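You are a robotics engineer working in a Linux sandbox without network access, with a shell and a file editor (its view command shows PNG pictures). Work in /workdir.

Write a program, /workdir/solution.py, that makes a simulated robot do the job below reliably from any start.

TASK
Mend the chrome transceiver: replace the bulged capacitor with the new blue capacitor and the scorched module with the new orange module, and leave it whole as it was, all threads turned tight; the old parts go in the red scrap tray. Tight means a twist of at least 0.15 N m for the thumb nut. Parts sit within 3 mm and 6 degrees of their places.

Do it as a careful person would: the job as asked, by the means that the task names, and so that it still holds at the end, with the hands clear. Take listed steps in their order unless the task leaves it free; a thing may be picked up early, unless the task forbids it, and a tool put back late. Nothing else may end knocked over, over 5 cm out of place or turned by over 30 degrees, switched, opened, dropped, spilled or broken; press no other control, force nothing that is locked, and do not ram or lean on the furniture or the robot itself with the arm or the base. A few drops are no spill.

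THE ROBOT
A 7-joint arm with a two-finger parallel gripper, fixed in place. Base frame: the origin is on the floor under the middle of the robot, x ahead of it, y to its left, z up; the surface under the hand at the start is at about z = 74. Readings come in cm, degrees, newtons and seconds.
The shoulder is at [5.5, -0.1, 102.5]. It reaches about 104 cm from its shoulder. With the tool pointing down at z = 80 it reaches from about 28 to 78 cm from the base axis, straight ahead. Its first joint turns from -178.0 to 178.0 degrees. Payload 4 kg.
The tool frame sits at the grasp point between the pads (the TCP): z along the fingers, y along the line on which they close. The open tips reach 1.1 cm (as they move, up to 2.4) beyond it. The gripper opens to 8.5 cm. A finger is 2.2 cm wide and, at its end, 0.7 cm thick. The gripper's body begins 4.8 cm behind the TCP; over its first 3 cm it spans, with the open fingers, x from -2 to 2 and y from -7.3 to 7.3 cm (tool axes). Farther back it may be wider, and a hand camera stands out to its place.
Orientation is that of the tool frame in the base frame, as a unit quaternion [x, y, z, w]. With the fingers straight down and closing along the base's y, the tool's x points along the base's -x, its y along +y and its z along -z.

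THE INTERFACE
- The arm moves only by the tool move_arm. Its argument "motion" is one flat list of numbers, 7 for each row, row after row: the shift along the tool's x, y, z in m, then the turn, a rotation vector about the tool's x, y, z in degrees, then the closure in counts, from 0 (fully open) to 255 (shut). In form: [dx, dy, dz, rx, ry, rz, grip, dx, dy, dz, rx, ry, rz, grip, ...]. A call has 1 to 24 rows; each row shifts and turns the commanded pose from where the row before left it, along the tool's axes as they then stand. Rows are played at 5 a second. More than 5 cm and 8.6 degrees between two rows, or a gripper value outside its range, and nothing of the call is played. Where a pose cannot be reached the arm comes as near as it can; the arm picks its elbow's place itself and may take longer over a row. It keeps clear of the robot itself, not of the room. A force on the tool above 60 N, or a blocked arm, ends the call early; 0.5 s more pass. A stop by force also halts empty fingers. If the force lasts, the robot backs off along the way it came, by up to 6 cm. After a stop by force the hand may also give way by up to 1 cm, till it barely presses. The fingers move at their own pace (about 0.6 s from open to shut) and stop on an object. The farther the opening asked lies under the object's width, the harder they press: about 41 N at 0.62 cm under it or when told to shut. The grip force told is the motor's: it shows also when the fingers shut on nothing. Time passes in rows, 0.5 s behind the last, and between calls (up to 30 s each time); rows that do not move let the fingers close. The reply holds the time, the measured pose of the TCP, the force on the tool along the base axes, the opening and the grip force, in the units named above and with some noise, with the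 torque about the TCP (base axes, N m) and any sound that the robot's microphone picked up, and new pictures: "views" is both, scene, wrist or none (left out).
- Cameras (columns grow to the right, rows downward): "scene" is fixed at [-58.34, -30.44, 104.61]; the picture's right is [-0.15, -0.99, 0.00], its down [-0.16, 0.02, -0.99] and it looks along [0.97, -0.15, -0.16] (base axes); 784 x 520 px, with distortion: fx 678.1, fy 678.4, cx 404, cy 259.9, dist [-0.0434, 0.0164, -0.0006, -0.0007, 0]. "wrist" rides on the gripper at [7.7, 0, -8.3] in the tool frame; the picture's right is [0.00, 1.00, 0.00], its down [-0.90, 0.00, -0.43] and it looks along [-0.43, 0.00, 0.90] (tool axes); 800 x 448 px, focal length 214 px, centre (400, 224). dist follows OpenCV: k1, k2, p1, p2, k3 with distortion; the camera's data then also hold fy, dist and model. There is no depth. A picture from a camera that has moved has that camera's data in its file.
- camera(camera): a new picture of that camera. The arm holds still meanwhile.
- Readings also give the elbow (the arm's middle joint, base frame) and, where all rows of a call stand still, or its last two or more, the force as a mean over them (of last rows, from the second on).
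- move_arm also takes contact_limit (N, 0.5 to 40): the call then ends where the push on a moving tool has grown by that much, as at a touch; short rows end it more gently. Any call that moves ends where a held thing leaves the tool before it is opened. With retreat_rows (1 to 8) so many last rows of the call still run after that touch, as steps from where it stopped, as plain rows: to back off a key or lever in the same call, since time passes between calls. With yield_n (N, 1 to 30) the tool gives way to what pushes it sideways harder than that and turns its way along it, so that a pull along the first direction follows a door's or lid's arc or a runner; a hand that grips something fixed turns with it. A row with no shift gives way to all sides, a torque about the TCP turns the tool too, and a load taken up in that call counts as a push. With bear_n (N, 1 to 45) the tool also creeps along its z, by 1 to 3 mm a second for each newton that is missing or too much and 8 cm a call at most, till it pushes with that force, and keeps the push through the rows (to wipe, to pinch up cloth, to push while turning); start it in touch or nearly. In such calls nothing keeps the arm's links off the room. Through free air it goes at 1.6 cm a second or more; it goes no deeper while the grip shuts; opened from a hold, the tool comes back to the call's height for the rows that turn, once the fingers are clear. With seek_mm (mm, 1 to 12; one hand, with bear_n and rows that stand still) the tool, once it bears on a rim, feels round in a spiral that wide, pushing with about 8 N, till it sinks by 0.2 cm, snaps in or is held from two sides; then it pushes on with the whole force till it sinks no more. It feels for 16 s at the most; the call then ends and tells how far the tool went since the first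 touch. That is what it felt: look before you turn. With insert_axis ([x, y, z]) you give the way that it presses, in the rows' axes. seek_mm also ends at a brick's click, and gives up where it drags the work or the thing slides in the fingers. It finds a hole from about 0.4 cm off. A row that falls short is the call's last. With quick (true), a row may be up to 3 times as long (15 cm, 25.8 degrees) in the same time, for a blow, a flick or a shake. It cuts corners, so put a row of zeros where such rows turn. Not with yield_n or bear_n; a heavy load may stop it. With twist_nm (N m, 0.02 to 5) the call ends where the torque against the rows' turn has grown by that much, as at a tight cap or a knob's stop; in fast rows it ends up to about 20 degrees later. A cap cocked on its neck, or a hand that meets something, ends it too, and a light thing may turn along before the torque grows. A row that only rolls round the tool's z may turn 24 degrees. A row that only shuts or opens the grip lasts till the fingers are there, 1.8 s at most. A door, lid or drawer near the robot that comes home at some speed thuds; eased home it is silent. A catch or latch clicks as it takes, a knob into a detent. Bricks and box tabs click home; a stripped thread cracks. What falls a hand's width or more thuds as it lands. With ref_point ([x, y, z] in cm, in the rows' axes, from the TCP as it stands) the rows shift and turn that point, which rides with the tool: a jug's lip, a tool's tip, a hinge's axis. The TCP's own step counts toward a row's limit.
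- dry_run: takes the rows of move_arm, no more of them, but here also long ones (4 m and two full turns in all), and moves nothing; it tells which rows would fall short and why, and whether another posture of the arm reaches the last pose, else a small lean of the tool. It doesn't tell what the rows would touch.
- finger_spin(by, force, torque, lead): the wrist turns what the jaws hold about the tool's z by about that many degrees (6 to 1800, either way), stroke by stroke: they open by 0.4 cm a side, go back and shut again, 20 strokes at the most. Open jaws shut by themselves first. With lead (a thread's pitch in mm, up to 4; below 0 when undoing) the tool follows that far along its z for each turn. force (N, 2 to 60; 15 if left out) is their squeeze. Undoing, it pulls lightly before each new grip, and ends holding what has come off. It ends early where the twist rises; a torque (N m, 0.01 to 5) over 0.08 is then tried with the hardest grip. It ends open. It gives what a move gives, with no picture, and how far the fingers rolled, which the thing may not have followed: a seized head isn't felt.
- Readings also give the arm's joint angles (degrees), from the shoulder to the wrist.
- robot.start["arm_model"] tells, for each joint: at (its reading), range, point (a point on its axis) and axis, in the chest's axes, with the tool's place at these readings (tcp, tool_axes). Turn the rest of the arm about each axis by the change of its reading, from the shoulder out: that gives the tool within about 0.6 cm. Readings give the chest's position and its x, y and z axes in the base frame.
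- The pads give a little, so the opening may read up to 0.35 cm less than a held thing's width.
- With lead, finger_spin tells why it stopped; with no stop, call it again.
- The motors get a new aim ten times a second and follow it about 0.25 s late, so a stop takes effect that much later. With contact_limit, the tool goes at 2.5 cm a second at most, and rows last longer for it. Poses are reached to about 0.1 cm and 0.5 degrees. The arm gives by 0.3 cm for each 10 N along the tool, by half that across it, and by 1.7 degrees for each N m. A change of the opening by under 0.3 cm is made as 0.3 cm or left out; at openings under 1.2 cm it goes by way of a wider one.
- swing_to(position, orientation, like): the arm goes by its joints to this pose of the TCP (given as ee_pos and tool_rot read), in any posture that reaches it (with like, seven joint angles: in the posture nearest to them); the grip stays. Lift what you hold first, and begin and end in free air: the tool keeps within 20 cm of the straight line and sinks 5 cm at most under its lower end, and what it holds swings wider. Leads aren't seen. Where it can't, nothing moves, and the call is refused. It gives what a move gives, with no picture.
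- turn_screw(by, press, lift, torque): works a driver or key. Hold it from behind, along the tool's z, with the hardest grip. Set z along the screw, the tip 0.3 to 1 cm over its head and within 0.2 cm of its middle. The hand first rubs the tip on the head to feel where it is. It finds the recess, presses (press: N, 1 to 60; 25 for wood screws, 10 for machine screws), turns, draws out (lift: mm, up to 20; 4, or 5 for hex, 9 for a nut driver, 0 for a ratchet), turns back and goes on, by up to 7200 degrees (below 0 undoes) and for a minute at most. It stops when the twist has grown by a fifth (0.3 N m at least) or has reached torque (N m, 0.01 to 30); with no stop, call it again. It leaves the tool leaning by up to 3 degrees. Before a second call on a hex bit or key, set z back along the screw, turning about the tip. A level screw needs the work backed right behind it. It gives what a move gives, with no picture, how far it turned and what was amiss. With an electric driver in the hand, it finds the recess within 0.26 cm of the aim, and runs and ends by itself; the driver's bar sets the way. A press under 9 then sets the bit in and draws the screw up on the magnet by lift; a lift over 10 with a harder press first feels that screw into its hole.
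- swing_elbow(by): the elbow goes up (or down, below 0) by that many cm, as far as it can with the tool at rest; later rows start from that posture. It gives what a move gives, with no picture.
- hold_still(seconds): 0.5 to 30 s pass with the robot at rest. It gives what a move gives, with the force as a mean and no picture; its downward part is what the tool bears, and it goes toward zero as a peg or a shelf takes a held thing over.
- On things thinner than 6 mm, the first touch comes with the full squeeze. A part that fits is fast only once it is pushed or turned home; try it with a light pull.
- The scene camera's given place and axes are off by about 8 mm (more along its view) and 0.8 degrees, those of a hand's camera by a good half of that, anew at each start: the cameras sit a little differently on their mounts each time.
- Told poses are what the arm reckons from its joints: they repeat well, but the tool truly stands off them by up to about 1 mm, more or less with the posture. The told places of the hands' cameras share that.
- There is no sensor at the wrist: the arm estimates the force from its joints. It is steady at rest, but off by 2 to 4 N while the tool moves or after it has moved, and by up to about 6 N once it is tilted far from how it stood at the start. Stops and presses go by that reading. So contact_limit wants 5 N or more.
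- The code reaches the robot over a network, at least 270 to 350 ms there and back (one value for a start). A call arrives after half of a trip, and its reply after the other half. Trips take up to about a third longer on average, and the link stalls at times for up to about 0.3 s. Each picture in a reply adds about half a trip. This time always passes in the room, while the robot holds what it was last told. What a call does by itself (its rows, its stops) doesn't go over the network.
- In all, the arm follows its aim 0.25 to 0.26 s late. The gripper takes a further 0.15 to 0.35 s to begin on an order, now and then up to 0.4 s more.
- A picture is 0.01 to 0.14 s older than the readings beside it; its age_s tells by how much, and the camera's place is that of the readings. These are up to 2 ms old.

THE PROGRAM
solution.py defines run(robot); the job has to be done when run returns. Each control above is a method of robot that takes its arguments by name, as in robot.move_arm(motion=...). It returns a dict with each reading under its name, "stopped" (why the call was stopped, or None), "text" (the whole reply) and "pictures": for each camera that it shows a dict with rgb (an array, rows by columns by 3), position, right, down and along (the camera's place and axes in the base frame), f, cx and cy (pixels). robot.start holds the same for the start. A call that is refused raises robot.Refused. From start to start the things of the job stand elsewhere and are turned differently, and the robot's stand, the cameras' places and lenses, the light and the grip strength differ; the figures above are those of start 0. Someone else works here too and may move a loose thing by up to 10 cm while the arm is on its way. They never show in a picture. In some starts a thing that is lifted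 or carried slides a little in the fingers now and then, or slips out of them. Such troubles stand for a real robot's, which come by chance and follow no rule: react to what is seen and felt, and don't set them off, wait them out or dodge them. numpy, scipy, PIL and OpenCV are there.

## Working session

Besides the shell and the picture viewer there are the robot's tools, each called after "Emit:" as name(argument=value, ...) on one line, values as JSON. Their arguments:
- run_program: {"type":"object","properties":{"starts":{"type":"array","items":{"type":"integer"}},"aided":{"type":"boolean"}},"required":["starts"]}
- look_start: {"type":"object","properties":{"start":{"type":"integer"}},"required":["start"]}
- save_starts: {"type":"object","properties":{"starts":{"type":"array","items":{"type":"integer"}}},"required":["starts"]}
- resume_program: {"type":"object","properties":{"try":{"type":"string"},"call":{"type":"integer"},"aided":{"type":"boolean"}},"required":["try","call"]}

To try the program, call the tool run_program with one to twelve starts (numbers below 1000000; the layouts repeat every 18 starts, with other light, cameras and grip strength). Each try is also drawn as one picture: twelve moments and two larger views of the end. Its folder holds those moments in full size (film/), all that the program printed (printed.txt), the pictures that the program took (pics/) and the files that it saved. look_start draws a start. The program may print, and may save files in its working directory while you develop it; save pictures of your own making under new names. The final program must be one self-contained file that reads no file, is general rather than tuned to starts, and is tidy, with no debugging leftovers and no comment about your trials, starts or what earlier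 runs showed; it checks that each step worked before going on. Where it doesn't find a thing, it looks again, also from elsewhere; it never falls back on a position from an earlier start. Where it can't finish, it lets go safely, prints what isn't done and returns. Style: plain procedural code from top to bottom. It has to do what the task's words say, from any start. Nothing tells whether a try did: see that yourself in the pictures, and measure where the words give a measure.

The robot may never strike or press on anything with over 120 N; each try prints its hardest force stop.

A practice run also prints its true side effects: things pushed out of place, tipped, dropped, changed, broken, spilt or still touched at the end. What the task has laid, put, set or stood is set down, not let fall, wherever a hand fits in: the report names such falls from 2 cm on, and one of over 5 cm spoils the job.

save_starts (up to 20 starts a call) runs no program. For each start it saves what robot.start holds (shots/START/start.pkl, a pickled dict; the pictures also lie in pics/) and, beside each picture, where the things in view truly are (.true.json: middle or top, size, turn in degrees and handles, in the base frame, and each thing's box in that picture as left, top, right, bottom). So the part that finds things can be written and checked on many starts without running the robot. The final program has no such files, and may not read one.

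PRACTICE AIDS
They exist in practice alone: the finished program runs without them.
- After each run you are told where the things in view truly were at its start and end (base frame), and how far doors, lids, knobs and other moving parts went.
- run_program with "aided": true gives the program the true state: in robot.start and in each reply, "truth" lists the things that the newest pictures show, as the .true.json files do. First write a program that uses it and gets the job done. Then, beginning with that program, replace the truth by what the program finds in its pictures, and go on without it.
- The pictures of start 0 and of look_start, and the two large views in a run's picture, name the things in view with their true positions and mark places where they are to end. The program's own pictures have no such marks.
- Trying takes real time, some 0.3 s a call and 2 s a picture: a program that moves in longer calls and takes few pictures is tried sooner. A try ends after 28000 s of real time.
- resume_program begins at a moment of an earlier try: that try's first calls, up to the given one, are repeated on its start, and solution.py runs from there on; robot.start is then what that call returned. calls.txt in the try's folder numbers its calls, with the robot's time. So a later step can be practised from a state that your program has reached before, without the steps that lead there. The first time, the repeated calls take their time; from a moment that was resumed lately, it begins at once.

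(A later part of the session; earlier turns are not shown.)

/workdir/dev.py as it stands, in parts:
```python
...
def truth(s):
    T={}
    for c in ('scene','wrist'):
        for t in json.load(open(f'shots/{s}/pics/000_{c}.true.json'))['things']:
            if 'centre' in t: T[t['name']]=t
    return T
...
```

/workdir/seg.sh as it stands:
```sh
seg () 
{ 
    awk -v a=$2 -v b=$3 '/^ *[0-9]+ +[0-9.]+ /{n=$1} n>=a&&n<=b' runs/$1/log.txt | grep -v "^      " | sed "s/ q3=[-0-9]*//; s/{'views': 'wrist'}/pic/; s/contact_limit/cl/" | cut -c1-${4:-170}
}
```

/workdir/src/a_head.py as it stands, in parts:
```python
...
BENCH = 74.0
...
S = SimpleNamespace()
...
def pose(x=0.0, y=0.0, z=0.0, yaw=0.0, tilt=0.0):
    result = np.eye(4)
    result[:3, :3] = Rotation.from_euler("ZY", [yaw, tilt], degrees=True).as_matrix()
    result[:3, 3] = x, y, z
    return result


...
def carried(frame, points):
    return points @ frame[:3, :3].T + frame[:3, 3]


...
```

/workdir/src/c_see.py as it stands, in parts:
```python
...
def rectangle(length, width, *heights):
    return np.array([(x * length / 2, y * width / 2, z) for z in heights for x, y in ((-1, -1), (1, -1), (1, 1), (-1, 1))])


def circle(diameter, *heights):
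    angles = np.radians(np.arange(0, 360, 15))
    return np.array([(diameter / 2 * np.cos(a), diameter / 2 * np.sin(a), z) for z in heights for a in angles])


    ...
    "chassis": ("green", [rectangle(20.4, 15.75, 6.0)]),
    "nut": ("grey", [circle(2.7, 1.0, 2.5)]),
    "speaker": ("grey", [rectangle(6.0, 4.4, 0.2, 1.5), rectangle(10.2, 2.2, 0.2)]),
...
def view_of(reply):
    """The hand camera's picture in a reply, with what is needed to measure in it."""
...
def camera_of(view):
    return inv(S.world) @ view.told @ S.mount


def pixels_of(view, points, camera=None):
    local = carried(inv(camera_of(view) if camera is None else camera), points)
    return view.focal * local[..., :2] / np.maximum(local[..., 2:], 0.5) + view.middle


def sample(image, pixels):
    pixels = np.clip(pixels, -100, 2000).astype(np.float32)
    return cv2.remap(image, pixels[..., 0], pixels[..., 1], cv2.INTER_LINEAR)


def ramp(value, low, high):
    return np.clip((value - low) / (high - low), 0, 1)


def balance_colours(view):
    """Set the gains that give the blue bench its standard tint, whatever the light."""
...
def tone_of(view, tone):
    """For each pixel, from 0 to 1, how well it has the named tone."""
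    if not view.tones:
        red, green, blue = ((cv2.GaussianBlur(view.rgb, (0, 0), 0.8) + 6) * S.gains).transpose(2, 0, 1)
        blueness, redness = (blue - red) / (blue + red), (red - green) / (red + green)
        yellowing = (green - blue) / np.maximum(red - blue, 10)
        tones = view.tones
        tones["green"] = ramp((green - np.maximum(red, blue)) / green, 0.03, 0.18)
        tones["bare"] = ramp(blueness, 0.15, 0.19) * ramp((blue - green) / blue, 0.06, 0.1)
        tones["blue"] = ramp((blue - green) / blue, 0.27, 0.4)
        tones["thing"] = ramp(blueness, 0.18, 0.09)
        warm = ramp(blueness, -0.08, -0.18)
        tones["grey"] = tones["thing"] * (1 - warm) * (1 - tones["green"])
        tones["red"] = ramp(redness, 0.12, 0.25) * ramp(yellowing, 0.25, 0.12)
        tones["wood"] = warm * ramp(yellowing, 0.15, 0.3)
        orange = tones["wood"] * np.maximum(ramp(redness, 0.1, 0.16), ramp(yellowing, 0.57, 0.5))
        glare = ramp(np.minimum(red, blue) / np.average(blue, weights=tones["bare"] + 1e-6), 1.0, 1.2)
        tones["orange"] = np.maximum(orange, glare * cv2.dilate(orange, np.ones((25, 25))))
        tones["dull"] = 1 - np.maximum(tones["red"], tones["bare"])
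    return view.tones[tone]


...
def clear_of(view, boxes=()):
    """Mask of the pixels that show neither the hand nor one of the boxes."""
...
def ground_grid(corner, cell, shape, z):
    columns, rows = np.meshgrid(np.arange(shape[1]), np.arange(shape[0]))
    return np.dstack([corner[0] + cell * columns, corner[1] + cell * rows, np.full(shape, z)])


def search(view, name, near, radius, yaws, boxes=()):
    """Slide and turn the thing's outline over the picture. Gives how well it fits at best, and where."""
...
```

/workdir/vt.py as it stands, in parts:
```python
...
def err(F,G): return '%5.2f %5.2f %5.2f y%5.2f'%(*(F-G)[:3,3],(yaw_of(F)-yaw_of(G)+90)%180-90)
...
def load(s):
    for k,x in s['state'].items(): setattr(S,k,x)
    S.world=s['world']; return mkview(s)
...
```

View /workdir/start0/pics/000_wrist.png

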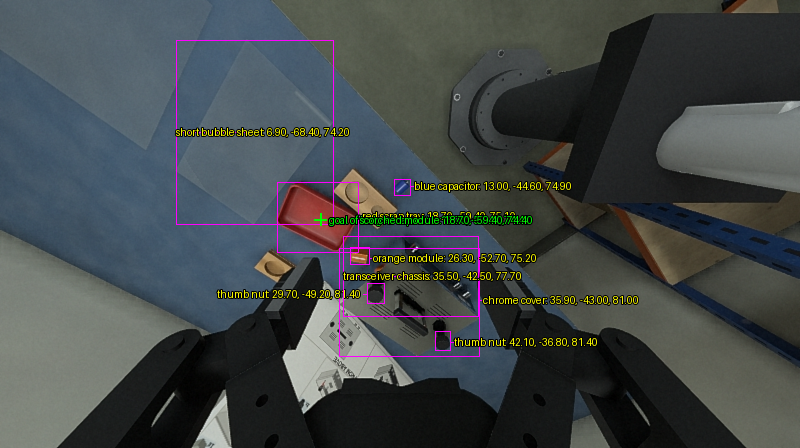

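View /workdir/start0/pics/000_scene.png

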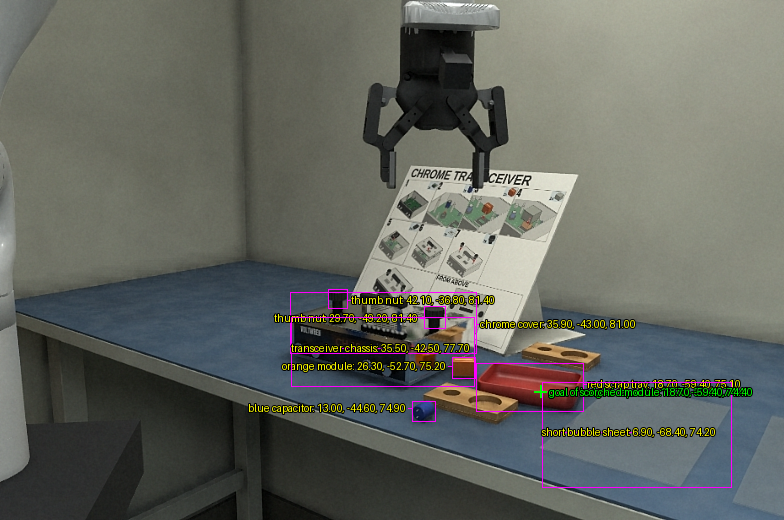

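```bash
cd /workdir && cat t5.py ds.py mont.py; ls runs; ls runs/017_start1 | head -20; ls shots/0 shots/0/pics; nproc; free -g
```

```text
from vt import *
import dev
ims=[]
for s in range(18):
    st=pickle.load(open(f'shots/{s}/start.pkl','rb')); S.reply=st; S.world=np.eye(4); S.mount=np.eye(4); S.gains=np.ones(3,np.float32)
    v=view_of(st); balance_colours(v); t0=time.process_time()
    sc,F=search(v,'cover',pose(*camera_of(v)[:2,3],78.8),45,range(0,180,6))
    t=dev.truth(s)['chrome cover']; T=pose(*t['centre'][:2],78.8,t['yaw'])
    print(s,'%.2f'%sc,err(F,T),'%.1fs'%(time.process_time()-t0),carried(inv(T),np.array(st['ee_pos'])),carried(inv(T),np.array([5.5,0,0]))[:2])
import pickle,glob,os,cv2,numpy as np
def shots(run):
    L=pickle.load(open(f'runs/{run}/shots.pkl','rb'))
    F=sorted(glob.glob(f'runs/{run}/pics/*_wrist.png'),key=lambda f:int(os.path.basename(f).split('_')[0]))
    F=F[len(F)-len(L):]
    for s,f in zip(L,F): s['file']=f; s['run']=run
    return L
import sys,cv2,numpy as np
# mont.py out cols scale [crop=x0,y0,x1,y1] files...
out,cols,sc=sys.argv[1],int(sys.argv[2]),float(sys.argv[3]); fs=sys.argv[4:]
crop=None
if fs[0].startswith('crop='): crop=[int(x) for x in fs[0][5:].split(',')]; fs=fs[1:]
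ims=[]
for f in fs:
    a=cv2.imread(f)
    if crop: a=a[crop[1]:crop[3],crop[0]:crop[2]]
    a=cv2.resize(a,None,fx=sc,fy=sc,interpolation=cv2.INTER_CUBIC if sc>1 else cv2.INTER_AREA)
    p=f.split('/'); cv2.putText(a,(p[1] if len(p)>2 else '')+' '+p[-1][:-4],(4,14),0,0.45,(0,255,255),1)
    ims.append(a)
h=max(a.shape[0] for a in ims);w=max(a.shape[1] for a in ims)
ims=[np.pad(a,((0,h-a.shape[0]),(0,w-a.shape[1]),(0,0))) for a in ims]
while len(ims)%cols: ims.append(np.zeros_like(ims[0]))
cv2.imwrite(out,np.vstack([np.hstack(ims[i:i+cols]) for i in range(0,len(ims),cols)]))
002_start0
003_start0
004_start0
005_start0
006_start0
007_start0
008_start0
009_start0
010_start0
011_start0
012_start0
013_start0
014_start10
014_start14
014_start6
015_start0
015_start11
015_start5
015_start6
016_start13
016_start3
016_start6
017_start1
017_start10
017_start11
017_start12
017_start2
017_start3
017_start4
017_start5
017_start6
017_start7
017_start8
017_start9
018_start9
019_start2
020_start9
021_start9
022_start1
bare.npy
calls.txt
film
film.png
log.txt
pics
printed.txt
shots.pkl
solution.py
shots/0:
pics
start.pkl

shots/0/pics:
000_scene.json
000_scene.png
000_scene.true.json
000_wrist.json
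000_wrist.png
000_wrist.true.json
2
               total        used        free      shared  buff/cache   available
Mem:               3           0           3           0           0           3
Swap:              0           0           0
```

```bash
cd /workdir && python mont.py v/a.png 4 0.5 $(for s in $(seq 0 17); do echo shots/$s/pics/000_wrist.png; done) && python t5.py; cat dev.py | head -30
```

```text
0 0.60 -0.73 -0.21  0.00 y-3.00 0.2s [ 19.35 -16.53  22.62] [ -8.91 -51.9 ]
1 0.52 -1.64  1.15  0.00 y-3.00 0.3s [ 23.69 -23.15  30.74] [  1.13 -51.9 ]
2 0.76  0.50 -0.12  0.00 y-3.00 0.2s [ -6.05 -19.86  20.79] [ -8.91 -61.94]
3 0.47 21.95 78.00  0.00 y21.00 0.2s [-30.91 -27.87  25.  ] [ -8.91 -61.94]
4 0.77  0.08 -0.19  0.00 y 3.00 0.2s [ 26.52 -25.22  29.09] [  8.91 -61.94]
5 0.66 -1.91  1.43  0.00 y-3.00 0.2s [  7.29 -26.47  21.15] [ -8.91 -66.89]
6 0.80 -1.19 -1.13 -0.00 y 3.00 0.2s [ 21.88 -20.41  23.61] [ -3.89 -56.92]
7 0.55 -0.80  1.35  0.00 y-3.00 0.2s [  7.19 -11.67  29.77] [ -3.96 -51.9 ]
8 0.63 -0.76 -0.56 -0.00 y 3.00 0.2s [ 22.94 -23.07  20.84] [  1.13 -61.94]
9 0.68 -0.98  0.62 -0.00 y 3.00 0.2s [  7.35 -20.39  28.29] [ -3.89 -61.87]
10 0.79  0.40 -0.25 -0.00 y 3.00 0.2s [ 6.36 -9.84 23.48] [  1.06 -56.92]
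11 0.73 -0.38 -0.17  0.00 y 3.00 0.2s [ -0.32 -18.99  27.48] [  8.91 -61.94]
12 0.47 -56.57 -12.37  0.00 y-3.00 0.2s [ 26.54 -32.45  20.28] [ -8.91 -61.94]
13 0.47 -63.03 -19.65 -0.00 y 3.00 0.2s [ 32.93 -31.64  26.51] [ -8.91 -51.9 ]
14 0.63 -0.15 -0.15  0.00 y 3.00 0.2s [ -6.19 -21.25  28.54] [  8.91 -61.94]
15 0.47 -19.80 21.97  0.00 y-3.00 0.2s [-24.4  -28.33  26.59] [ -3.89 -66.96]
16 0.72  0.41  0.14  0.00 y-3.00 0.2s [  4.18 -15.04  26.06] [ -3.89 -56.92]
17 0.78 -0.89  0.44 -0.00 y 3.00 0.2s [-4.66 -9.79 27.88] [ -8.91 -51.9 ]
import numpy as np, cv2, json
from scipy.spatial.transform import Rotation as Rot
def load(f):
    d=json.load(open(f+'.json')); d={k:(np.array(v) if isinstance(v,list) else v) for k,v in d.items()}
    d['rgb']=cv2.imread(f+'.png')[:,:,::-1].copy(); return d
def proj(d,X):
    q=(X-d['position'])@np.array([d['right'],d['down'],d['along']]).T
    x,y=q[...,0]/q[...,2],q[...,1]/q[...,2]
    if 'dist' in d:
        k1,k2,p1,p2,k3=d['dist']; r=x*x+y*y; s=1+k1*r+k2*r*r
        x,y=x*s+2*p1*x*y+p2*(r+2*x*x),y*s+p1*(r+2*y*y)+2*p2*x*y
    u=np.stack([d['f']*x+d['cx'],d.get('fy',d['f'])*y+d['cy']],-1); u[q[...,2]<=0]=-1e4
    return u
def rect(d,o,u,v,ur,vr,s,grid=1,gain=1):
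    U,V=np.meshgrid(np.arange(ur[0],ur[1],1/s),np.arange(vr[1],vr[0],-1/s))
    m=(proj(d,o+U[...,None]*u+V[...,None]*v)-0.5).astype(np.float32)
    im=cv2.remap(d['rgb'],m[...,0],m[...,1],cv2.INTER_CUBIC)[:,:,::-1]
    im=(255*(im/255.)**(1/gain)).astype(np.uint8).copy()
    if grid:
        o2=im.copy()
        for a in np.arange(np.ceil(ur[0]/grid)*grid,ur[1],grid):
            x=int(round((a-ur[0])*s)); cv2.line(o2,(x,0),(x,im.shape[0]),(0,255,255) if a else (0,0,255),1); cv2.putText(im,'%g'%a,(x+2,10),0,0.33,(0,255,255),1);cv2.putText(o2,'%g'%a,(x+2,10),0,0.33,(0,255,255),1)
        for a in np.arange(np.ceil(vr[0]/grid)*grid,vr[1],grid):
            y=int(round((vr[1]-a)*s)); cv2.line(o2,(0,y),(im.shape[1],y),(0,255,255) if a else (0,0,255),1); cv2.putText(im,'%g'%a,(2,y-2),0,0.33,(0,255,255),1); cv2.putText(o2,'%g'%a,(2,y-2),0,0.33,(0,255,255),1)
        im=cv2.addWeighted(im,0.72,o2,0.28,0)
    return im
def truth(s):
    T={}
    for c in ('scene','wrist'):
        for t in json.load(open(f'shots/{s}/pics/000_{c}.true.json'))['things']:
```

View /workdir/v/a.png

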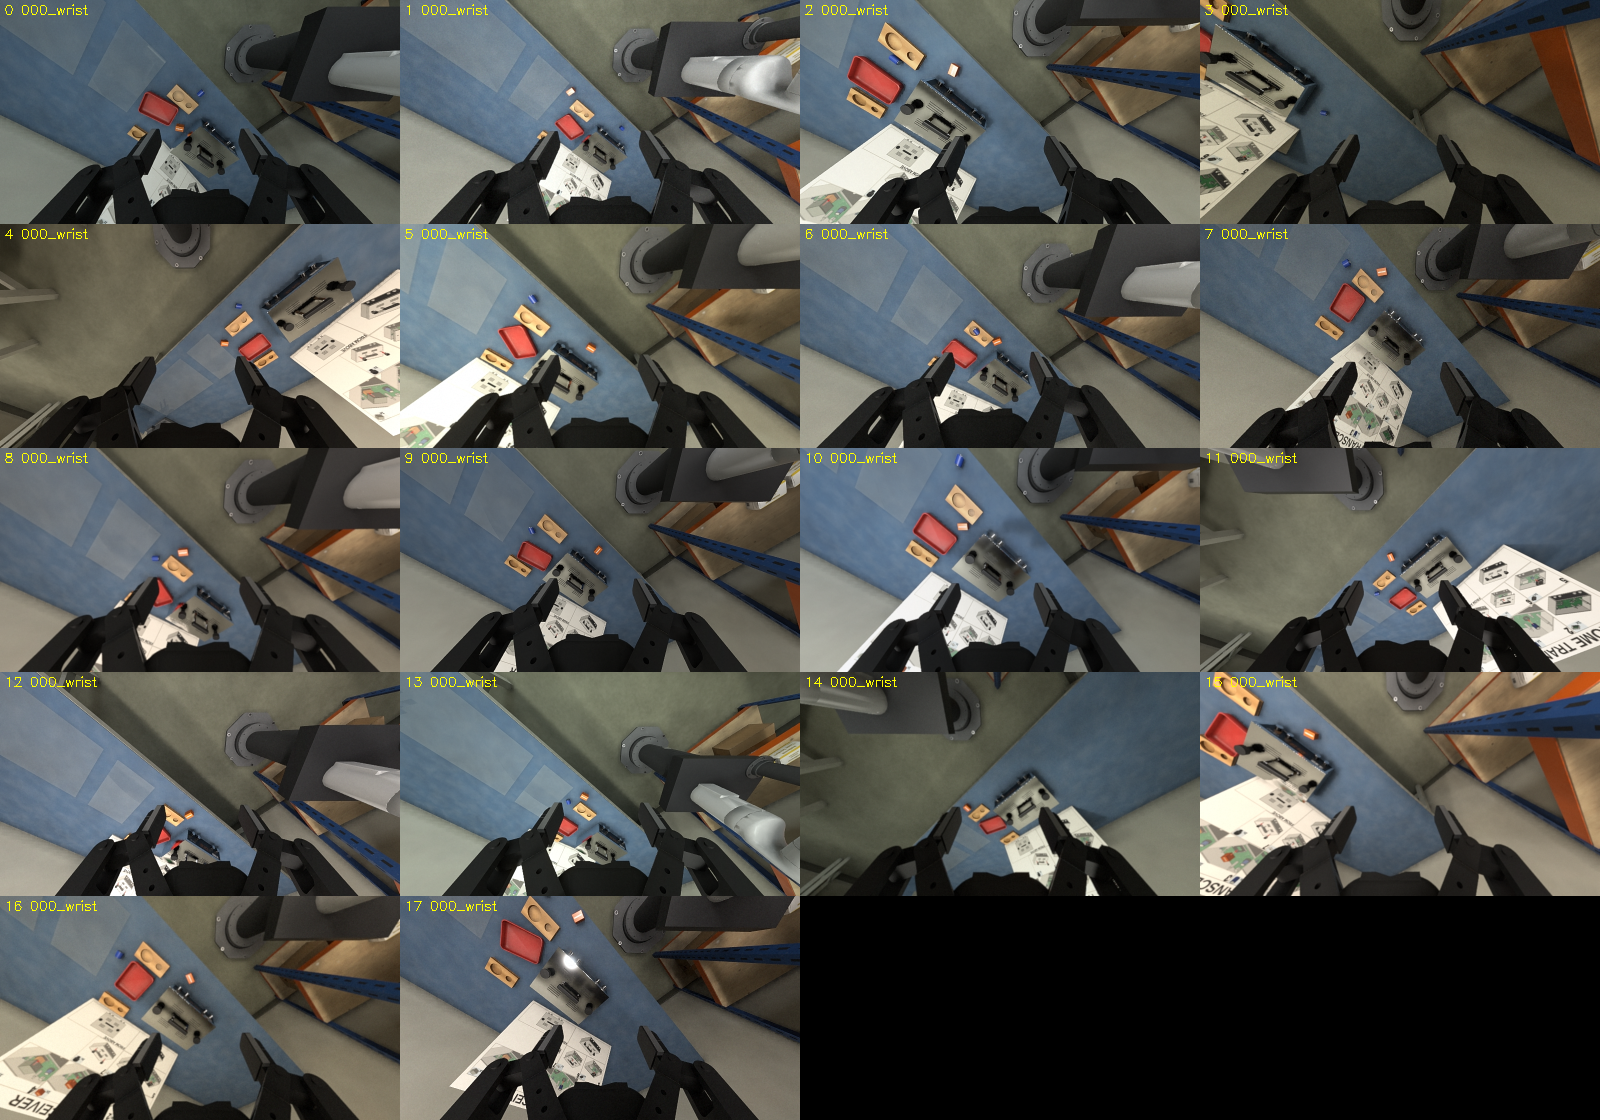

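```bash
cd /workdir && python - <<'E'
import re
p='src/c_see.py'; s=open(p).read()
s=s.replace('''        tones["bare"] = ramp(blueness, 0.15, 0.19) * ramp((blue - green) / blue, 0.06, 0.1)
        tones["blue"] = ramp((blue - green) / blue, 0.27, 0.4)
''','''        tones["blue"] = ramp((blue - green) / blue, 0.27, 0.4)
        tones["bare"] = ramp(blueness, 0.15, 0.19) * ramp((blue - green) / blue, 0.06, 0.1) * (1 - tones["blue"])
''')
s=s.replace('"nut": ("grey", [circle(2.7, 1.0, 2.5)]),','"nut": ("grey", [circle(2.7, 1.8, 2.5)]),')
open(p,'w').write(s)
E
cat > t5.py <<'E'
from vt import *
import dev,sys
def bench_in(view):
    grid = ground_grid(camera_of(view)[:2, 3] - 70, 1.0, (140, 140), BENCH)
    bare = sample(tone_of(view, "bare") * clear_of(view), pixels_of(view, grid)) > 0.5
    bare = cv2.morphologyEx(bare.astype(np.uint8), cv2.MORPH_OPEN, np.ones((5, 5)))
    return grid[bare > 0][:, :2],bare
ims=[]
for s in map(int,sys.argv[1:]):
    st=pickle.load(open(f'shots/{s}/start.pkl','rb')); S.reply=st; S.world=np.eye(4); S.mount=np.eye(4); S.gains=np.ones(3,np.float32)
    v=view_of(st); balance_colours(v); t0=time.process_time()
    pts,bare=bench_in(v); S.bench=cv2.convexHull(pts.astype(np.float32))[:,0]
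    sc,F=search(v,'cover',pose(*camera_of(v)[:2,3],78.8),55,range(0,180,5))
    t=dev.truth(s)['chrome cover']; T=pose(*t['centre'][:2],78.8,t['yaw'])
    print(s,'%.2f'%sc,err(F,T),'%.1fs'%(time.process_time()-t0),carried(inv(T),np.array(st['ee_pos'])))
    im=np.repeat(bare[...,None]*160,3,2).astype(np.uint8); c=camera_of(v)[:2,3]-70
    cv2.polylines(im,[(S.bench-c).astype(np.int32)],True,(255,0,0))
    for G,col in((T,(0,255,0)),(F,(0,0,255))): cv2.polylines(im,[(carried(G,rectangle(21.5,16.4,0))[:,:2]-c).astype(np.int32)],True,col)
    ims.append(cv2.resize(im[::-1],None,fx=1.5,fy=1.5))
grid(ims,6)
E
python t5.py $(seq 0 17)
```

```text
0 0.64 -0.36 -0.21  0.00 y 0.00 0.5s [ 19.35 -16.53  22.62]
1 0.53 -2.02  1.53  0.00 y 0.00 0.4s [ 23.69 -23.15  30.74]
2 0.85  0.50  0.25  0.00 y 0.00 0.3s [ -6.05 -19.86  20.79]
3 0.57 -0.59  4.39  0.00 y-40.00 0.3s [-30.91 -27.87  25.  ]
4 0.80  0.08 -0.57  0.00 y 0.00 0.3s [ 26.52 -25.22  29.09]
5 0.67 -1.91  1.43  0.00 y-5.00 0.3s [  7.29 -26.47  21.15]
6 0.81 -1.19 -1.13  0.00 y 0.00 0.3s [ 21.88 -20.41  23.61]
7 0.58 -0.80  1.35  0.00 y 0.00 0.3s [  7.19 -11.67  29.77]
8 0.62 -3.01 -2.06  0.00 y-90.00 0.3s [ 22.94 -23.07  20.84]
9 0.70 -0.98  0.62  0.00 y 0.00 0.3s [  7.35 -20.39  28.29]
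10 0.84  0.40 -0.25  0.00 y 0.00 0.3s [ 6.36 -9.84 23.48]
11 0.78 -0.00  0.21  0.00 y 0.00 0.3s [ -0.32 -18.99  27.48]
12 0.37 -30.28 -19.14 -0.00 y-85.00 0.3s [ 26.54 -32.45  20.28]
13 0.59 -4.07 -2.00  0.00 y85.00 0.3s [ 32.93 -31.64  26.51]
14 0.67 -0.15 -0.15  0.00 y 0.00 0.3s [ -6.19 -21.25  28.54]
15 0.55 -2.15 73.05  0.00 y20.00 0.3s [-24.4  -28.33  26.59]
16 0.78  0.79 -0.24  0.00 y 0.00 0.3s [  4.18 -15.04  26.06]
17 0.80 -0.89  0.44  0.00 y 0.00 0.2s [-4.66 -9.79 27.88]
```

View /workdir/v/a.png

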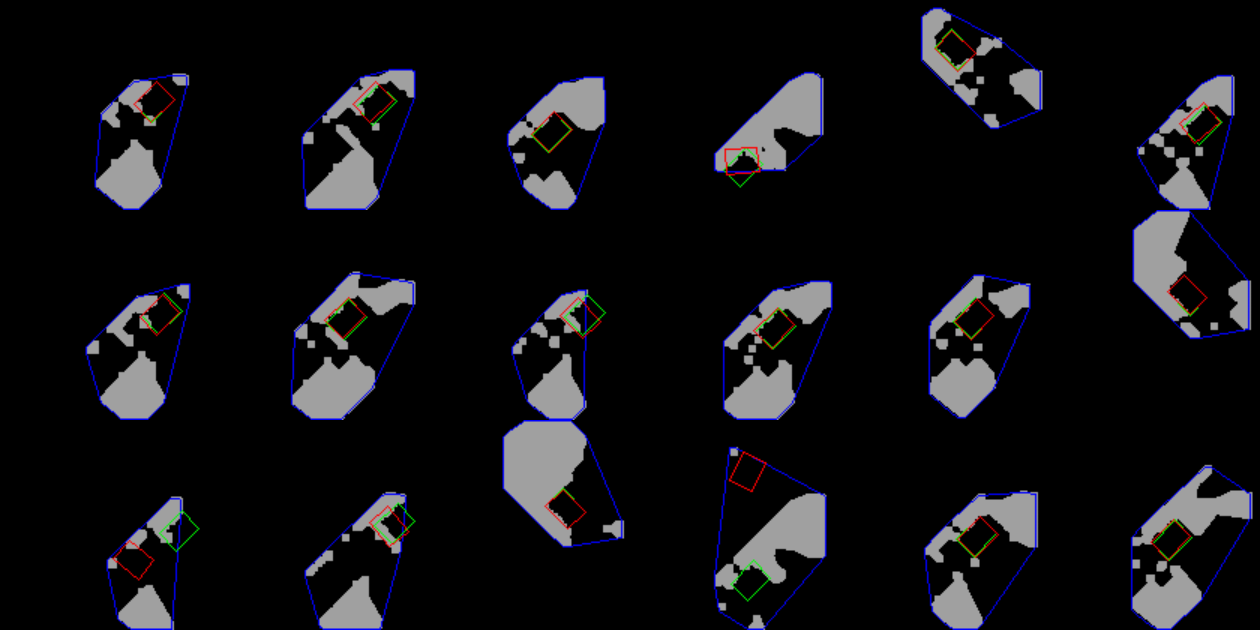

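```bash
cd /workdir && tail -32 runs/017_start8/log.txt | cut -c1-200; tail -3 runs/017_start8/calls.txt | cut -c1-400; cat runs/017_start1/printed.txt; cat plantest.py | head -40
```

```text
  File "solution.py", line 1154, in g
    try: return f(*a,**k)
                ~^^^^^^^^
  File "solution.py", line 1017, in stand_up
    park(name)
    ~~~~^^^^^^
  File "solution.py", line 1154, in g
    try: return f(*a,**k)
                ~^^^^^^^^
  File "solution.py", line 869, in park
    set_down(name, free_spot(name, S.grasp, S.held_width + 1.0, lying))
    ~~~~~~~~^^^^^^^^^^^^^^^^^^^^^^^^^^^^^^^^^^^^^^^^^^^^^^^^^^^^^^^^^^^
  File "solution.py", line 855, in set_down
    travel(at_height(frame @ inv(S.grasp), CRUISE))
    ~~~~~~^^^^^^^^^^^^^^^^^^^^^^^^^^^^^^^^^^^^^^^^^
  File "solution.py", line 1132, in travel
    _travel(goal)
    ~~~~~~~^^^^^^
  File "solution.py", line 196, in travel
    note(S.robot.swing_to(position=target[:3, 3].tolist(), like=[float(angle) for angle in joints],
         ~~~~~~~~~~~~~~~~^^^^^^^^^^^^^^^^^^^^^^^^^^^^^^^^^^^^^^^^^^^^^^^^^^^^^^^^^^^^^^^^^^^^^^^^^^
                          orientation=Rotation.from_matrix(target[:3, :3]).as_quat().tolist()))
                          ^^^^^^^^^^^^^^^^^^^^^^^^^^^^^^^^^^^^^^^^^^^^^^^^^^^^^^^^^^^^^^^^^^^^
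  File "solution.py", line 1142, in g
    r=f(**kw); s.n+=1
    return self._answer()
           ~~~~~~~~~~~~^^
Refused: it found no way there; nothing moved

50 126.7 s move_arm
51 128.2 s move_arm
52 129.6 s move_arm
the new module does not snap in: trying again
the cover slipped out of the fingers: trying again
the right nut does not go in: trying again
sim 1833.0 real 1969 cpu 39
import sys,time,pickle,json,numpy as np
exec(''.join(open('/workdir/src/'+f).read() for f in ['a_head.py','b_arm.py','c_stub.py','d_plan.py','e_job.py']))
import dev
def hs(g): return '(%.1f %.1f %.1f y%.0f l%.0f)'%(*g[:3,3],wrapped(yaw_of(g)+180),lean_of(g))
for s in range(18):
    T=dev.truth(s); t=T['chrome cover']
    S.world=pose(*t['centre'][:2],0,t['yaw']); S.chassis=pose(z=BENCH); S.back=13.; S.shoulder=np.array([5.47,0,102.47]); S.reply={'truth':list(T.values())}
    S.place={}; S.kept_free=[]; S.seated=set(PARTS)
    X,Y=np.meshgrid(np.arange(180)*MAP_CELL+MAP_CORNER[0],np.arange(84)*MAP_CELL+MAP_CORNER[1]); S.bare=(Y>-20.7)&(Y<11)&(X<12)
    S.fixtures=[(pose(20.2,-9.5,BENCH),10.5,5,0.6 if s==6 else 1.2),(pose(21,14.5,BENCH),10.5,5,1.2)]
    for n in ('tray','new capacitor','new module'):
        F,_=truth_of(n)
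        if F is not None: S.place[n]=F
    t0=time.time(); out=[str(s)]
    try:
        def gr(n): return inv(seat_grasp(n))@seat_of(n)
        S.aim=seat_grasp('cover'); S.kept_free=[(free_spot('cover',gr('cover'),2.4),*PARTS['cover'].size)]
        n='new capacitor'
        for k in range(3):
            g,w,o,st=best_grasp(n); S.grasp=inv(g)@S.place[n]; S.aim=g; ly=lean_of(S.grasp)>68
            f=free_spot(n,S.grasp,2.8,ly); S.place[n]=f; out+=['cap',hs(g),'->',hs(f@inv(S.grasp))]
            if not ly: break
        for n in ('right nut','left nut','cover','speaker','can'):
            if n=='cover': S.kept_free=[]; S.seated.discard(n)
            S.aim=seat_grasp(n); S.place[n]=free_spot(n,gr(n),PARTS[n].pinch+1); out+=[n[:3],'%.0f,%.0f,%.0f'%(*S.place[n][:2,3],yaw_of(S.place[n]))]
        if 'new module' in S.place:
            n='new module'; g,w,o,st=best_grasp(n); out+=['mod',hs(g),str(w),str(st)]
            if not st: S.aim=g; f=free_spot(n,inv(g)@S.place[n],w+1); out+=['->',show(f)]
    except Exception as e: out+=['EXC',repr(e)]
    print(*out,'%.1fs'%(time.time()-t0))
```

```bash
cd /workdir && . seg.sh; seg 017_start1 60 150 150
```

```text
  60  155.3 move_ -31.94 -21.78  89.02 y  90 l  6 w2.84 F[0 0 0] pic 
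  61  157.2 swing -22.06 -21.81  89.00 y  90 l  6 w2.84 F[-1  0 -1]  
  62  158.4 move_ -22.09 -21.81  88.97 y  90 l  6 w2.84 F[-1  0 -1] pic 
   locate new capacitor -27.12 -14.95 74.00 yaw -159.0 moved 0.1 err -0.10 0.09 0.00 dyaw -30.0 tilt 0/0
>> unscrew right nut
  63  161.9 swing   0.34  -6.96  92.98 y  90 l  6 w2.84 F[ 0 -1  0]  
  64  163.1 move_   0.34  -6.99  92.98 y  90 l  6 w2.84 F[-1 -1  0] pic 
   chassis 0.33 -0.21 74.00 yaw -0.0 moved 0.02 err -0.16 0.05 0.00 dyaw -0.0 tilt 0/0
  65  164.6 move_   0.34  -6.99  92.97 y  90 l  6 w4.05 F[-1 -1  0]  
  66  166.4 swing   9.17  -0.20  89.01 y  90 l  0 w4.05 F[-1  0  1]  
  67  167.4 move_   9.09  -0.23  86.95 y  90 l  0 w4.05 F[-2  0  0]  
  68  169.9 move_   9.11  -0.26  83.37 y  90 l  0 w4.05 F[ 0 -1  0] {'cl': 6} 
  69  245.7 finge   9.22  -0.33  83.69 y -90 l  0 w4.05 F[-1 -1  0] {'force': 20, 'by': -900, 'torque': 1.0, 'lead': -1.0}  fingers rolled: -900.0 str
  70  246.9 move_   9.24  -0.35  88.99 y -90 l  0 w4.05 F[0 0 0]  
  71  256.1 swing   0.36  -6.97  92.97 y  90 l  6 w4.05 F[-1 -1  0]  
  72  257.3 move_   0.36  -6.97  92.96 y  90 l  6 w4.05 F[-1 -1  0] pic 
   chassis 0.34 -0.22 74.00 yaw -0.1 moved 0.02 err -0.15 0.04 0.00 dyaw -0.1 tilt 0/0
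  73  258.6 move_   0.36  -6.97  92.96 y  90 l  6 w4.05 F[-1 -1  0]  
  74  260.5 swing   9.15  -0.23  88.99 y  90 l  0 w4.05 F[-1 -1  0]  
  75  261.5 move_   9.12  -0.23  87.11 y  90 l  0 w4.08 F[-1  0  0]  
  76  264.1 move_   9.12  -0.22  83.58 y  90 l  0 w4.05 F[-2 -1  1] {'cl': 6} 
  77  340.5 finge   9.25  -0.38  83.97 y -90 l  0 w4.05 F[-1 -1  0] {'force': 20, 'by': -900, 'torque': 1.0, 'lead': -1.0}  fingers rolled: -900.0 str
  78  341.7 move_   9.31  -0.34  88.98 y -90 l  0 w4.05 F[-2 -1  1]  
  79  350.9 swing   0.34  -6.99  92.94 y  90 l  6 w4.05 F[ 0 -1  0]  
  80  352.1 move_   0.34  -6.99  92.92 y  90 l  6 w4.05 F[ 0 -1  0] pic 
   chassis 0.35 -0.22 74.00 yaw -0.1 moved 0.01 err -0.15 0.04 0.00 dyaw -0.1 tilt 0/0
  81  353.4 move_   0.34  -6.99  92.93 y  90 l  6 w4.05 F[ 0 -1  0]  
  82  355.2 swing   9.16  -0.23  88.99 y  90 l  0 w4.05 F[ 0 -1  0]  
  83  356.2 move_   9.15  -0.24  87.34 y  90 l  0 w4.08 F[-1  0  0]  
  84  358.8 move_   9.12  -0.26  83.79 y  90 l  0 w4.05 F[-2  1  0] {'cl': 6} 
  85  384.5 finge   9.27  -0.32  84.47 y -81 l  0 w2.72 F[0 0 0] {'force': 20, 'by': -900, 'torque': 1.0, 'lead': -1.0} STOP fingers rolled: -370.0 st
  86  385.5 move_   9.27  -0.33  84.46 y -81 l  0 w2.72 F[0 0 0]  
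  87  386.7 move_   9.25  -0.32  89.05 y -81 l  0 w2.72 F[0 0 0]  
>> park right nut
>> free_spot right nut
  88  387.9 move_   9.22  -0.33  88.98 y -81 l  0 w2.72 F[-1  0  0] pic 
   inhand lifted right nut [ 0.11 -0.07 -0.06] tilt 0/0 dyaw 0.5 w 2.72
  89  404.1 swing  12.12 -15.01  88.98 y -60 l  0 w2.72 F[-1 -1  0]  
  90  405.3 move_  12.12 -15.01  88.99 y -60 l  0 w2.72 F[-1 -1  0] pic 
   inhand hover right nut [ 0.16 -0.11 -0.05] tilt 0/0 dyaw 0.3 w 2.72
  91  407.0 move_  12.16 -15.11  78.66 y -60 l  0 w2.72 F[-1  0  0]  
  92  409.9 move_  12.13 -15.05  77.15 y -60 l  0 w2.72 F[-1  0  1] {'cl': 6} STOP
  93  411.1 move_  12.14 -15.06  77.15 y -60 l  0 w3.76 F[-1  0  0]  
  94  412.6 move_  12.13 -15.08  88.96 y -60 l  0 w3.76 F[-1  0 -1]  
  95  420.8 swing   6.98 -21.79  89.04 y  90 l  6 w3.76 F[ 0 -1  1]  
  96  422.0 move_   6.99 -21.79  89.03 y  90 l  6 w3.76 F[ 0 -1  1] pic 
  97  424.2 swing  17.09 -21.83  89.00 y  90 l  6 w3.76 F[-1 -1  0]  
  98  425.4 move_  17.09 -21.83  89.01 y  90 l  6 w3.76 F[-1 -1  0] pic 
   locate right nut 12.01 -15.00 74.44 yaw 18.3 moved 0.4 err -0.15 0.04 0.49 dyaw -10.7 tilt 0/0
>> unscrew left nut
  99  428.4 swing   0.32  -6.92  92.92 y  90 l  6 w3.76 F[-1  0  2]  
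 100  429.6 move_   0.36  -6.94  92.94 y  90 l  6 w3.76 F[-1  0  2] pic 
   chassis 0.36 -0.24 74.00 yaw -0.0 moved 0.02 err -0.14 0.02 0.00 dyaw -0.0 tilt 0/0
 101  431.4 move_   0.36  -6.94  92.93 y  90 l  6 w4.05 F[-1  0  2]  
 102  433.2 swing  -8.50  -0.24  88.92 y  90 l  0 w4.05 F[-1 -1  0]  
 103  434.2 move_  -8.45  -0.29  86.93 y  90 l  0 w4.05 F[-1 -1  1]  
 104  436.8 move_  -8.47  -0.23  83.40 y  90 l  0 w4.05 F[-2  0  0] {'cl': 6} 
 105  513.1 finge  -8.35  -0.33  83.73 y -91 l  0 w4.08 F[-1  0  0] {'force': 20, 'by': -900, 'torque': 1.0, 'lead': -1.0}  fingers rolled: -900.0 str
 106  514.3 move_  -8.34  -0.34  89.03 y -91 l  0 w4.05 F[-1 -1  1]  
 107  522.6 swing   0.40  -7.04  92.92 y  90 l  6 w4.05 F[-1 -1  1]  
 108  523.8 move_   0.40  -7.04  92.93 y  90 l  6 w4.05 F[-1 -1  1] pic 
   chassis 0.36 -0.23 74.00 yaw 0.1 moved 0.01 err -0.13 0.03 0.00 dyaw 0.1 tilt 0/0
 109  525.2 move_   0.40  -7.04  92.93 y  90 l  6 w4.05 F[-1 -1  1]  
 110  527.2 swing  -8.45  -0.21  88.97 y  90 l  0 w4.05 F[-1  0  1]  
 111  528.2 move_  -8.45  -0.26  87.13 y  90 l  0 w4.05 F[-1  0  0]  
 112  530.7 move_  -8.47  -0.23  83.56 y  90 l  0 w4.05 F[ 0 -1  1] {'cl': 6} 
 113  606.6 finge  -8.36  -0.23  83.94 y -90 l  0 w4.05 F[0 0 0] {'force': 20, 'by': -900, 'torque': 1.0, 'lead': -1.0}  fingers rolled: -900.0 stroke
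 114  607.8 move_  -8.38  -0.29  89.01 y -90 l  0 w4.05 F[0 0 0]  
 115  616.1 swing   0.36  -6.98  92.96 y  90 l  6 w4.05 F[-1 -1  0]  
 116  617.3 move_   0.36  -6.98  92.94 y  90 l  6 w4.05 F[-1 -1  0] pic 
   chassis 0.36 -0.22 74.00 yaw -0.1 moved 0.01 err -0.14 0.04 0.00 dyaw -0.1 tilt 0/0
 117  618.7 move_   0.36  -6.98  92.95 y  90 l  6 w4.05 F[-1 -1  0]  
 118  620.5 swing  -8.51  -0.18  88.93 y  90 l  0 w4.05 F[-1  0  1]  
 119  621.5 move_  -8.43  -0.23  87.33 y  90 l  0 w4.05 F[-1 -1  1]  
 120  624.1 move_  -8.44  -0.18  83.72 y  90 l  0 w4.05 F[-1 -1  1] {'cl': 6} 
 121  650.2 finge  -8.37  -0.24  84.49 y -60 l  0 w2.72 F[ 0 -2  0] {'force': 20, 'by': -900, 'torque': 1.0, 'lead': -1.0} STOP fingers rolled: -390.0
 122  651.2 move_  -8.38  -0.25  84.48 y -60 l  0 w2.72 F[ 0 -2  0]  
 123  652.4 move_  -8.39  -0.29  88.95 y -60 l  0 w2.72 F[-1 -1 -1]  
>> park left nut
>> free_spot left nut
 124  653.6 move_  -8.40  -0.27  88.99 y -60 l  0 w2.72 F[-2 -1  0] pic 
   inhand lifted left nut [ 0.15 -0.05 -0.05] tilt 0/0 dyaw 0.8 w 2.72
 125  670.6 swing   2.06 -16.07  88.97 y -60 l  0 w2.72 F[ 0 -1  0]  
 126  671.8 move_   2.07 -16.07  88.97 y -60 l  0 w2.72 F[ 0 -1  0] pic 
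   inhand hover left nut [ 0.1  -0.   -0.07] tilt 0/0 dyaw 0.3 w 2.72
 127  673.3 move_   2.01 -16.07  78.65 y -60 l  0 w2.72 F[ 0 -1  0]  
 128  676.2 move_   2.05 -16.01  77.17 y -60 l  0 w2.72 F[0 0 1] {'cl': 6} STOP
 129  677.6 move_   2.06 -16.02  77.17 y -60 l  0 w3.76 F[0 0 1]  
 130  679.0 move_   2.03 -16.11  89.02 y -60 l  0 w3.76 F[ 0 -1  1]  
 131  686.7 swing  -3.00 -22.80  89.03 y  90 l  6 w3.76 F[-1 -2  1]  
 132  687.9 move_  -2.99 -22.80  89.02 y  90 l  6 w3.76 F[-1 -1  1] pic 
 133  690.4 swing   7.04 -22.80  89.04 y  90 l  6 w3.76 F[-1  0  0]  
 134  691.6 move_   7.01 -22.80  89.05 y  90 l  6 w3.76 F[-1  0  0] pic 
   locate left nut 1.96 -15.97 74.00 yaw -10.5 moved 0.1 err -0.09 0.13 0.05 dyaw -40.5 tilt 0/0
>> take_out cover
 135  694.1 swing   0.27  -6.99  92.90 y  90 l  6 w3.76 F[-1 -1  1]  
 136  695.3 move_   0.31  -7.01  92.93 y  90 l  6 w3.76 F[-1 -2  1] pic 
   chassis 0.36 -0.23 74.00 yaw -0.0 moved 0.01 err -0.13 0.03 0.00 dyaw -0.0 tilt 0/0
 137  697.0 move_   0.31  -7.01  92.92 y  90 l  6 w2.45 F[-1 -1  1]  
 138  702.4 swing   0.34  -0.18  88.98 y 180 l  0 w2.45 F[-1 -1  1]  
 139  703.4 move_   0.40  -0.26  87.43 y 180 l  0 w2.45 F[-1 -1  0]  
 140  706.0 move_   0.35  -0.21  83.90 y 180 l  0 w2.45 F[ 0 -1  1] {'cl': 6} 
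 141  707.4 move_   0.35  -0.21  83.90 y 180 l  0 w1.39 F[0 0 1]  
 142  709.5 move_   0.35  -0.23  85.98 y 180 l  0 w1.39 F[ 0 -1 -2]  
 143  710.5 move_   0.37  -0.24  89.07 y 180 l  0 w1.39 F[ 0  0 -2]  
>> park cover
>> free_spot cover
 144  711.7 move_   0.34  -0.23  89.04 y 180 l  0 w1.39 F[ 0  0 -2] pic 
   inhand lifted cover [-0.07  0.05  0.04] tilt 0/0 dyaw -0.0 w 1.39
 145  714.2 swing -25.99  -0.00  88.98 y 180 l  0 w1.39 F[ 0 -1 -2]  
 146  715.4 move_ -25.98   0.01  88.99 y 180 l  0 w1.39 F[ 0 -1 -3] pic 
   inhand hover cover [-0.16  0.03 -0.01] tilt 0/0 dyaw -0.0 w 1.39
 147  716.9 move_ -25.97  -0.00  80.52 y 180 l  0 w1.39 F[ 0 -1 -2]  
 148  719.8 move_ -26.01   0.05  79.09 y 180 l  0 w1.39 F[-1 -1 -1] {'cl': 6} STOP
 149  721.2 move_ -26.00   0.08  79.12 y 180 l  0 w2.40 F[-1 -1  1]  
 150  722.5 move_ -26.03  -0.01  89.05 y 180 l  0 w2.40 F[-2 -1  0]  
```

```bash
cd /workdir && . seg.sh; seg 017_start8 40 52 170 | head -22; seg 017_start1 255 300 190
```

```text
  40  104.4 swing  33.07 -14.33  89.01 y  90 l  6 w8.51 F[-1 -1  0]  
  41  105.7 move_  33.05 -14.31  89.04 y  90 l  6 w8.51 F[-1 -1  0] pic 
  42  109.3 swing  41.52  -5.47  89.03 y 134 l  6 w8.51 F[-1 -1 -1]  
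  43  110.5 move_  41.51  -5.48  89.03 y 134 l  6 w8.51 F[-1 -1 -1] pic 
  44  115.0 swing  21.94 -22.92  89.00 y 134 l  6 w8.51 F[1 0 0]  
  45  116.2 move_  21.97 -22.91  89.00 y 134 l  6 w8.51 F[1 0 0] pic 
   locate new capacitor 28.88 -6.72 74.90 yaw -135.7 moved 0.0 err -0.31 -0.24 0.00 dyaw -0.7 tilt 90/90
  46  118.1 move_  21.96 -22.90  89.00 y 134 l  6 w3.04 F[1 0 0]  
  47  121.4 swing  27.15  -8.44  88.96 y-136 l 28 w3.04 F[-1  0  0]  
  48  122.7 move_  27.16  -8.47  80.50 y-136 l 28 w3.04 F[ 1 -2  0]  
  49  125.3 move_  27.13  -8.43  76.92 y-136 l 28 w3.04 F[ 0  0 -1] {'cl': 6} 
  50  126.7 move_  27.12  -8.43  76.90 y-136 l 28 w1.79 F[ 0  0 -1]  
  51  128.2 move_  27.14  -8.51  89.08 y-136 l 28 w1.79 F[ 0  0 -1]  
>> park new capacitor
>> free_spot new capacitor
  52  129.6 move_  27.13  -8.49  89.06 y-136 l 28 w1.79 F[ 0 -2  0] pic 
   inhand lifted new capacitor [-0.38  0.01  0.16] tilt 90/90 dyaw -2.7 w 1.79
Traceback (most recent call last):
  File "solution.py", line 1163, in run
    try: _run(Spy(robot))
  File "solution.py", line 1078, in run
    mend()
>> take_up new module
 258  963.8 swing  24.33 -19.74  88.95 y  90 l  6 w3.08 F[-2 -1  1]  
 259  965.0 move_  24.33 -19.70  88.97 y  90 l  6 w3.08 F[-2 -1  1] pic 
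 260  967.1 swing  34.40 -19.71  89.02 y  90 l  6 w3.08 F[-1  0  0]  
 261  968.3 move_  34.36 -19.68  89.05 y  90 l  6 w3.08 F[0 0 0] pic 
   locate new module 29.36 -12.90 74.00 yaw 77.9 moved 0.0 err -0.12 0.09 0.00 dyaw -0.1 tilt 0/0
 262  970.0 move_  34.36 -19.69  89.04 y  90 l  6 w3.08 F[ 0  0 -1]  
 263  972.4 swing  29.38 -12.91  88.96 y  78 l  0 w3.08 F[-1  0  0]  
 264  973.6 move_  29.40 -12.86  80.96 y  78 l  0 w3.08 F[-2 -1  0]  
 265  976.1 move_  29.38 -12.91  77.48 y  78 l  0 w3.08 F[-2  0  1] {'cl': 6} 
 266  977.5 move_  29.39 -12.90  77.53 y  78 l  0 w2.01 F[-2 -1  2]  
 267  979.1 move_  29.31 -12.96  88.99 y  78 l  0 w2.01 F[-2 -1  0]  
>> plug_in new module
>> insert new module
 268  980.2 move_  29.31 -12.95  88.95 y  78 l  0 w2.01 F[-2 -1  0] pic 
   inhand lifted new module [-0.02  0.07  0.32] tilt 1/0 dyaw -0.1 w 2.01
 269  984.8 swing   4.36   1.00  89.05 y 180 l  0 w2.01 F[-1 -1  0]  
 270  986.0 move_   4.40   1.01  89.03 y 180 l  0 w2.01 F[-1 -1  0] pic 
   inhand hover new module [-0.05  0.02  0.3 ] tilt 1/0 dyaw -0.2 w 2.01
 271  987.3 move_   4.30   0.96  80.26 y 180 l  0 w2.01 F[ 0 -2  1]  
 272  989.7 move_   4.30   1.03  79.23 y 180 l  0 w2.01 F[-1 -1  1] {'cl': 6} STOP
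 273  992.4 move_   4.28   1.05  79.20 y 180 l  1 w2.01 F[-2 -9 22] {'bear_n': 22} 
 274 1009.4 move_   4.37   0.82  79.17 y-176 l  0 w2.01 F[ 0 -3  8] {'bear_n': 22, 'seek_mm': 4}  the tool went since the first touch: [-0.23, 0.09, -0.03]
 275 1010.8 move_   4.41   0.74  88.51 y-176 l  0 w2.01 F[-1  0  0]  
!! plug_in the new module does not snap in
>> park new module
>> free_spot new module
 276 1012.0 move_   4.38   0.74  88.46 y-176 l  0 w2.01 F[-1 -1  0] pic 
   inhand lifted new module [-0.02 -0.01 -0.07] tilt 1/0 dyaw 0.1 w 2.01
 277 1014.4 swing  23.96 -16.00  88.99 y-180 l  0 w2.01 F[-1  0  1]  
 278 1015.6 move_  23.93 -15.97  88.96 y-180 l  0 w2.01 F[-1  0  1] pic 
   inhand hover new module [ 0.02  0.01 -0.07] tilt 1/0 dyaw 0.2 w 2.01
 279 1017.1 move_  23.92 -15.97  79.33 y-180 l  0 w2.01 F[-1  0  0]  
 280 1020.1 move_  23.90 -16.02  77.83 y-180 l  0 w2.01 F[ 0 -1  1] {'cl': 6} STOP
 281 1021.5 move_  23.90 -16.02  77.83 y-180 l  0 w3.08 F[0 0 0]  
 282 1022.9 move_  23.96 -15.98  89.02 y-180 l  0 w3.08 F[-2 -1  0]  
 283 1030.0 swing   0.32  -7.06  92.93 y  90 l  6 w3.08 F[0 0 0]  
 284 1031.2 move_   0.33  -7.06  92.94 y  90 l  6 w3.08 F[0 0 0] pic 
   chassis 0.32 -0.25 74.00 yaw -0.1 moved 0.05 err -0.11 0.08 0.00 dyaw -0.1 tilt 0/0
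>> take_up new module
 285 1034.5 swing  19.02 -22.78  89.03 y  90 l  6 w3.08 F[-2  0  1]  
 286 1035.7 move_  19.02 -22.78  89.03 y  90 l  6 w3.08 F[-1  0  1] pic 
 287 1037.8 swing  28.94 -22.71  89.05 y  90 l  6 w3.08 F[-1  0  0]  
 288 1038.9 move_  28.90 -22.70  89.07 y  90 l  6 w3.08 F[-1  0  0] pic 
   locate new module 23.86 -15.89 74.00 yaw 180.0 moved 0.2 err -0.11 0.07 0.00 dyaw -0.0 tilt 0/0
 289 1040.8 move_  28.90 -22.70  89.06 y  90 l  6 w3.08 F[-1  0  0]  
 290 1047.2 swing  23.81 -15.88  89.03 y   0 l  0 w3.08 F[-2 -1 -1]  
 291 1048.4 move_  23.86 -15.87  81.03 y   0 l  0 w3.08 F[-2 -1  1]  
 292 1050.9 move_  23.81 -15.86  77.46 y   0 l  0 w3.08 F[-1 -1  1] {'cl': 6} 
 293 1052.5 move_  23.82 -15.87  77.46 y   0 l  0 w2.01 F[-1 -1  1]  
 294 1053.9 move_  23.85 -15.92  89.03 y   0 l  0 w2.01 F[ 0 -2  0]  
>> plug_in new module
>> insert new module
 295 1055.0 move_  23.86 -15.91  89.02 y   0 l  0 w2.01 F[ 0 -2  0] pic 
   inhand lifted new module [0.07 0.03 0.06] tilt 1/0 dyaw -0.0 w 2.01
 296 1057.7 swing   4.22   0.99  88.97 y   0 l  0 w2.01 F[-1  0  0]  
 297 1058.9 move_   4.25   0.97  89.01 y   0 l  0 w2.01 F[-1  0  0] pic 
   inhand hover new module [ 0.09  0.01 -0.05] tilt 0/0 dyaw -0.0 w 2.01
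 298 1060.4 move_   4.29   0.96  79.88 y   0 l  0 w2.01 F[0 0 2]  
 299 1062.3 move_   4.31   0.84  79.18 y   0 l  0 w2.01 F[-1 -1  1] {'cl': 6} STOP
 300 1065.1 move_   4.30   0.90  78.44 y   0 l  0 w2.01 F[ -1 -10  22] {'bear_n': 22}  heard: snap
```

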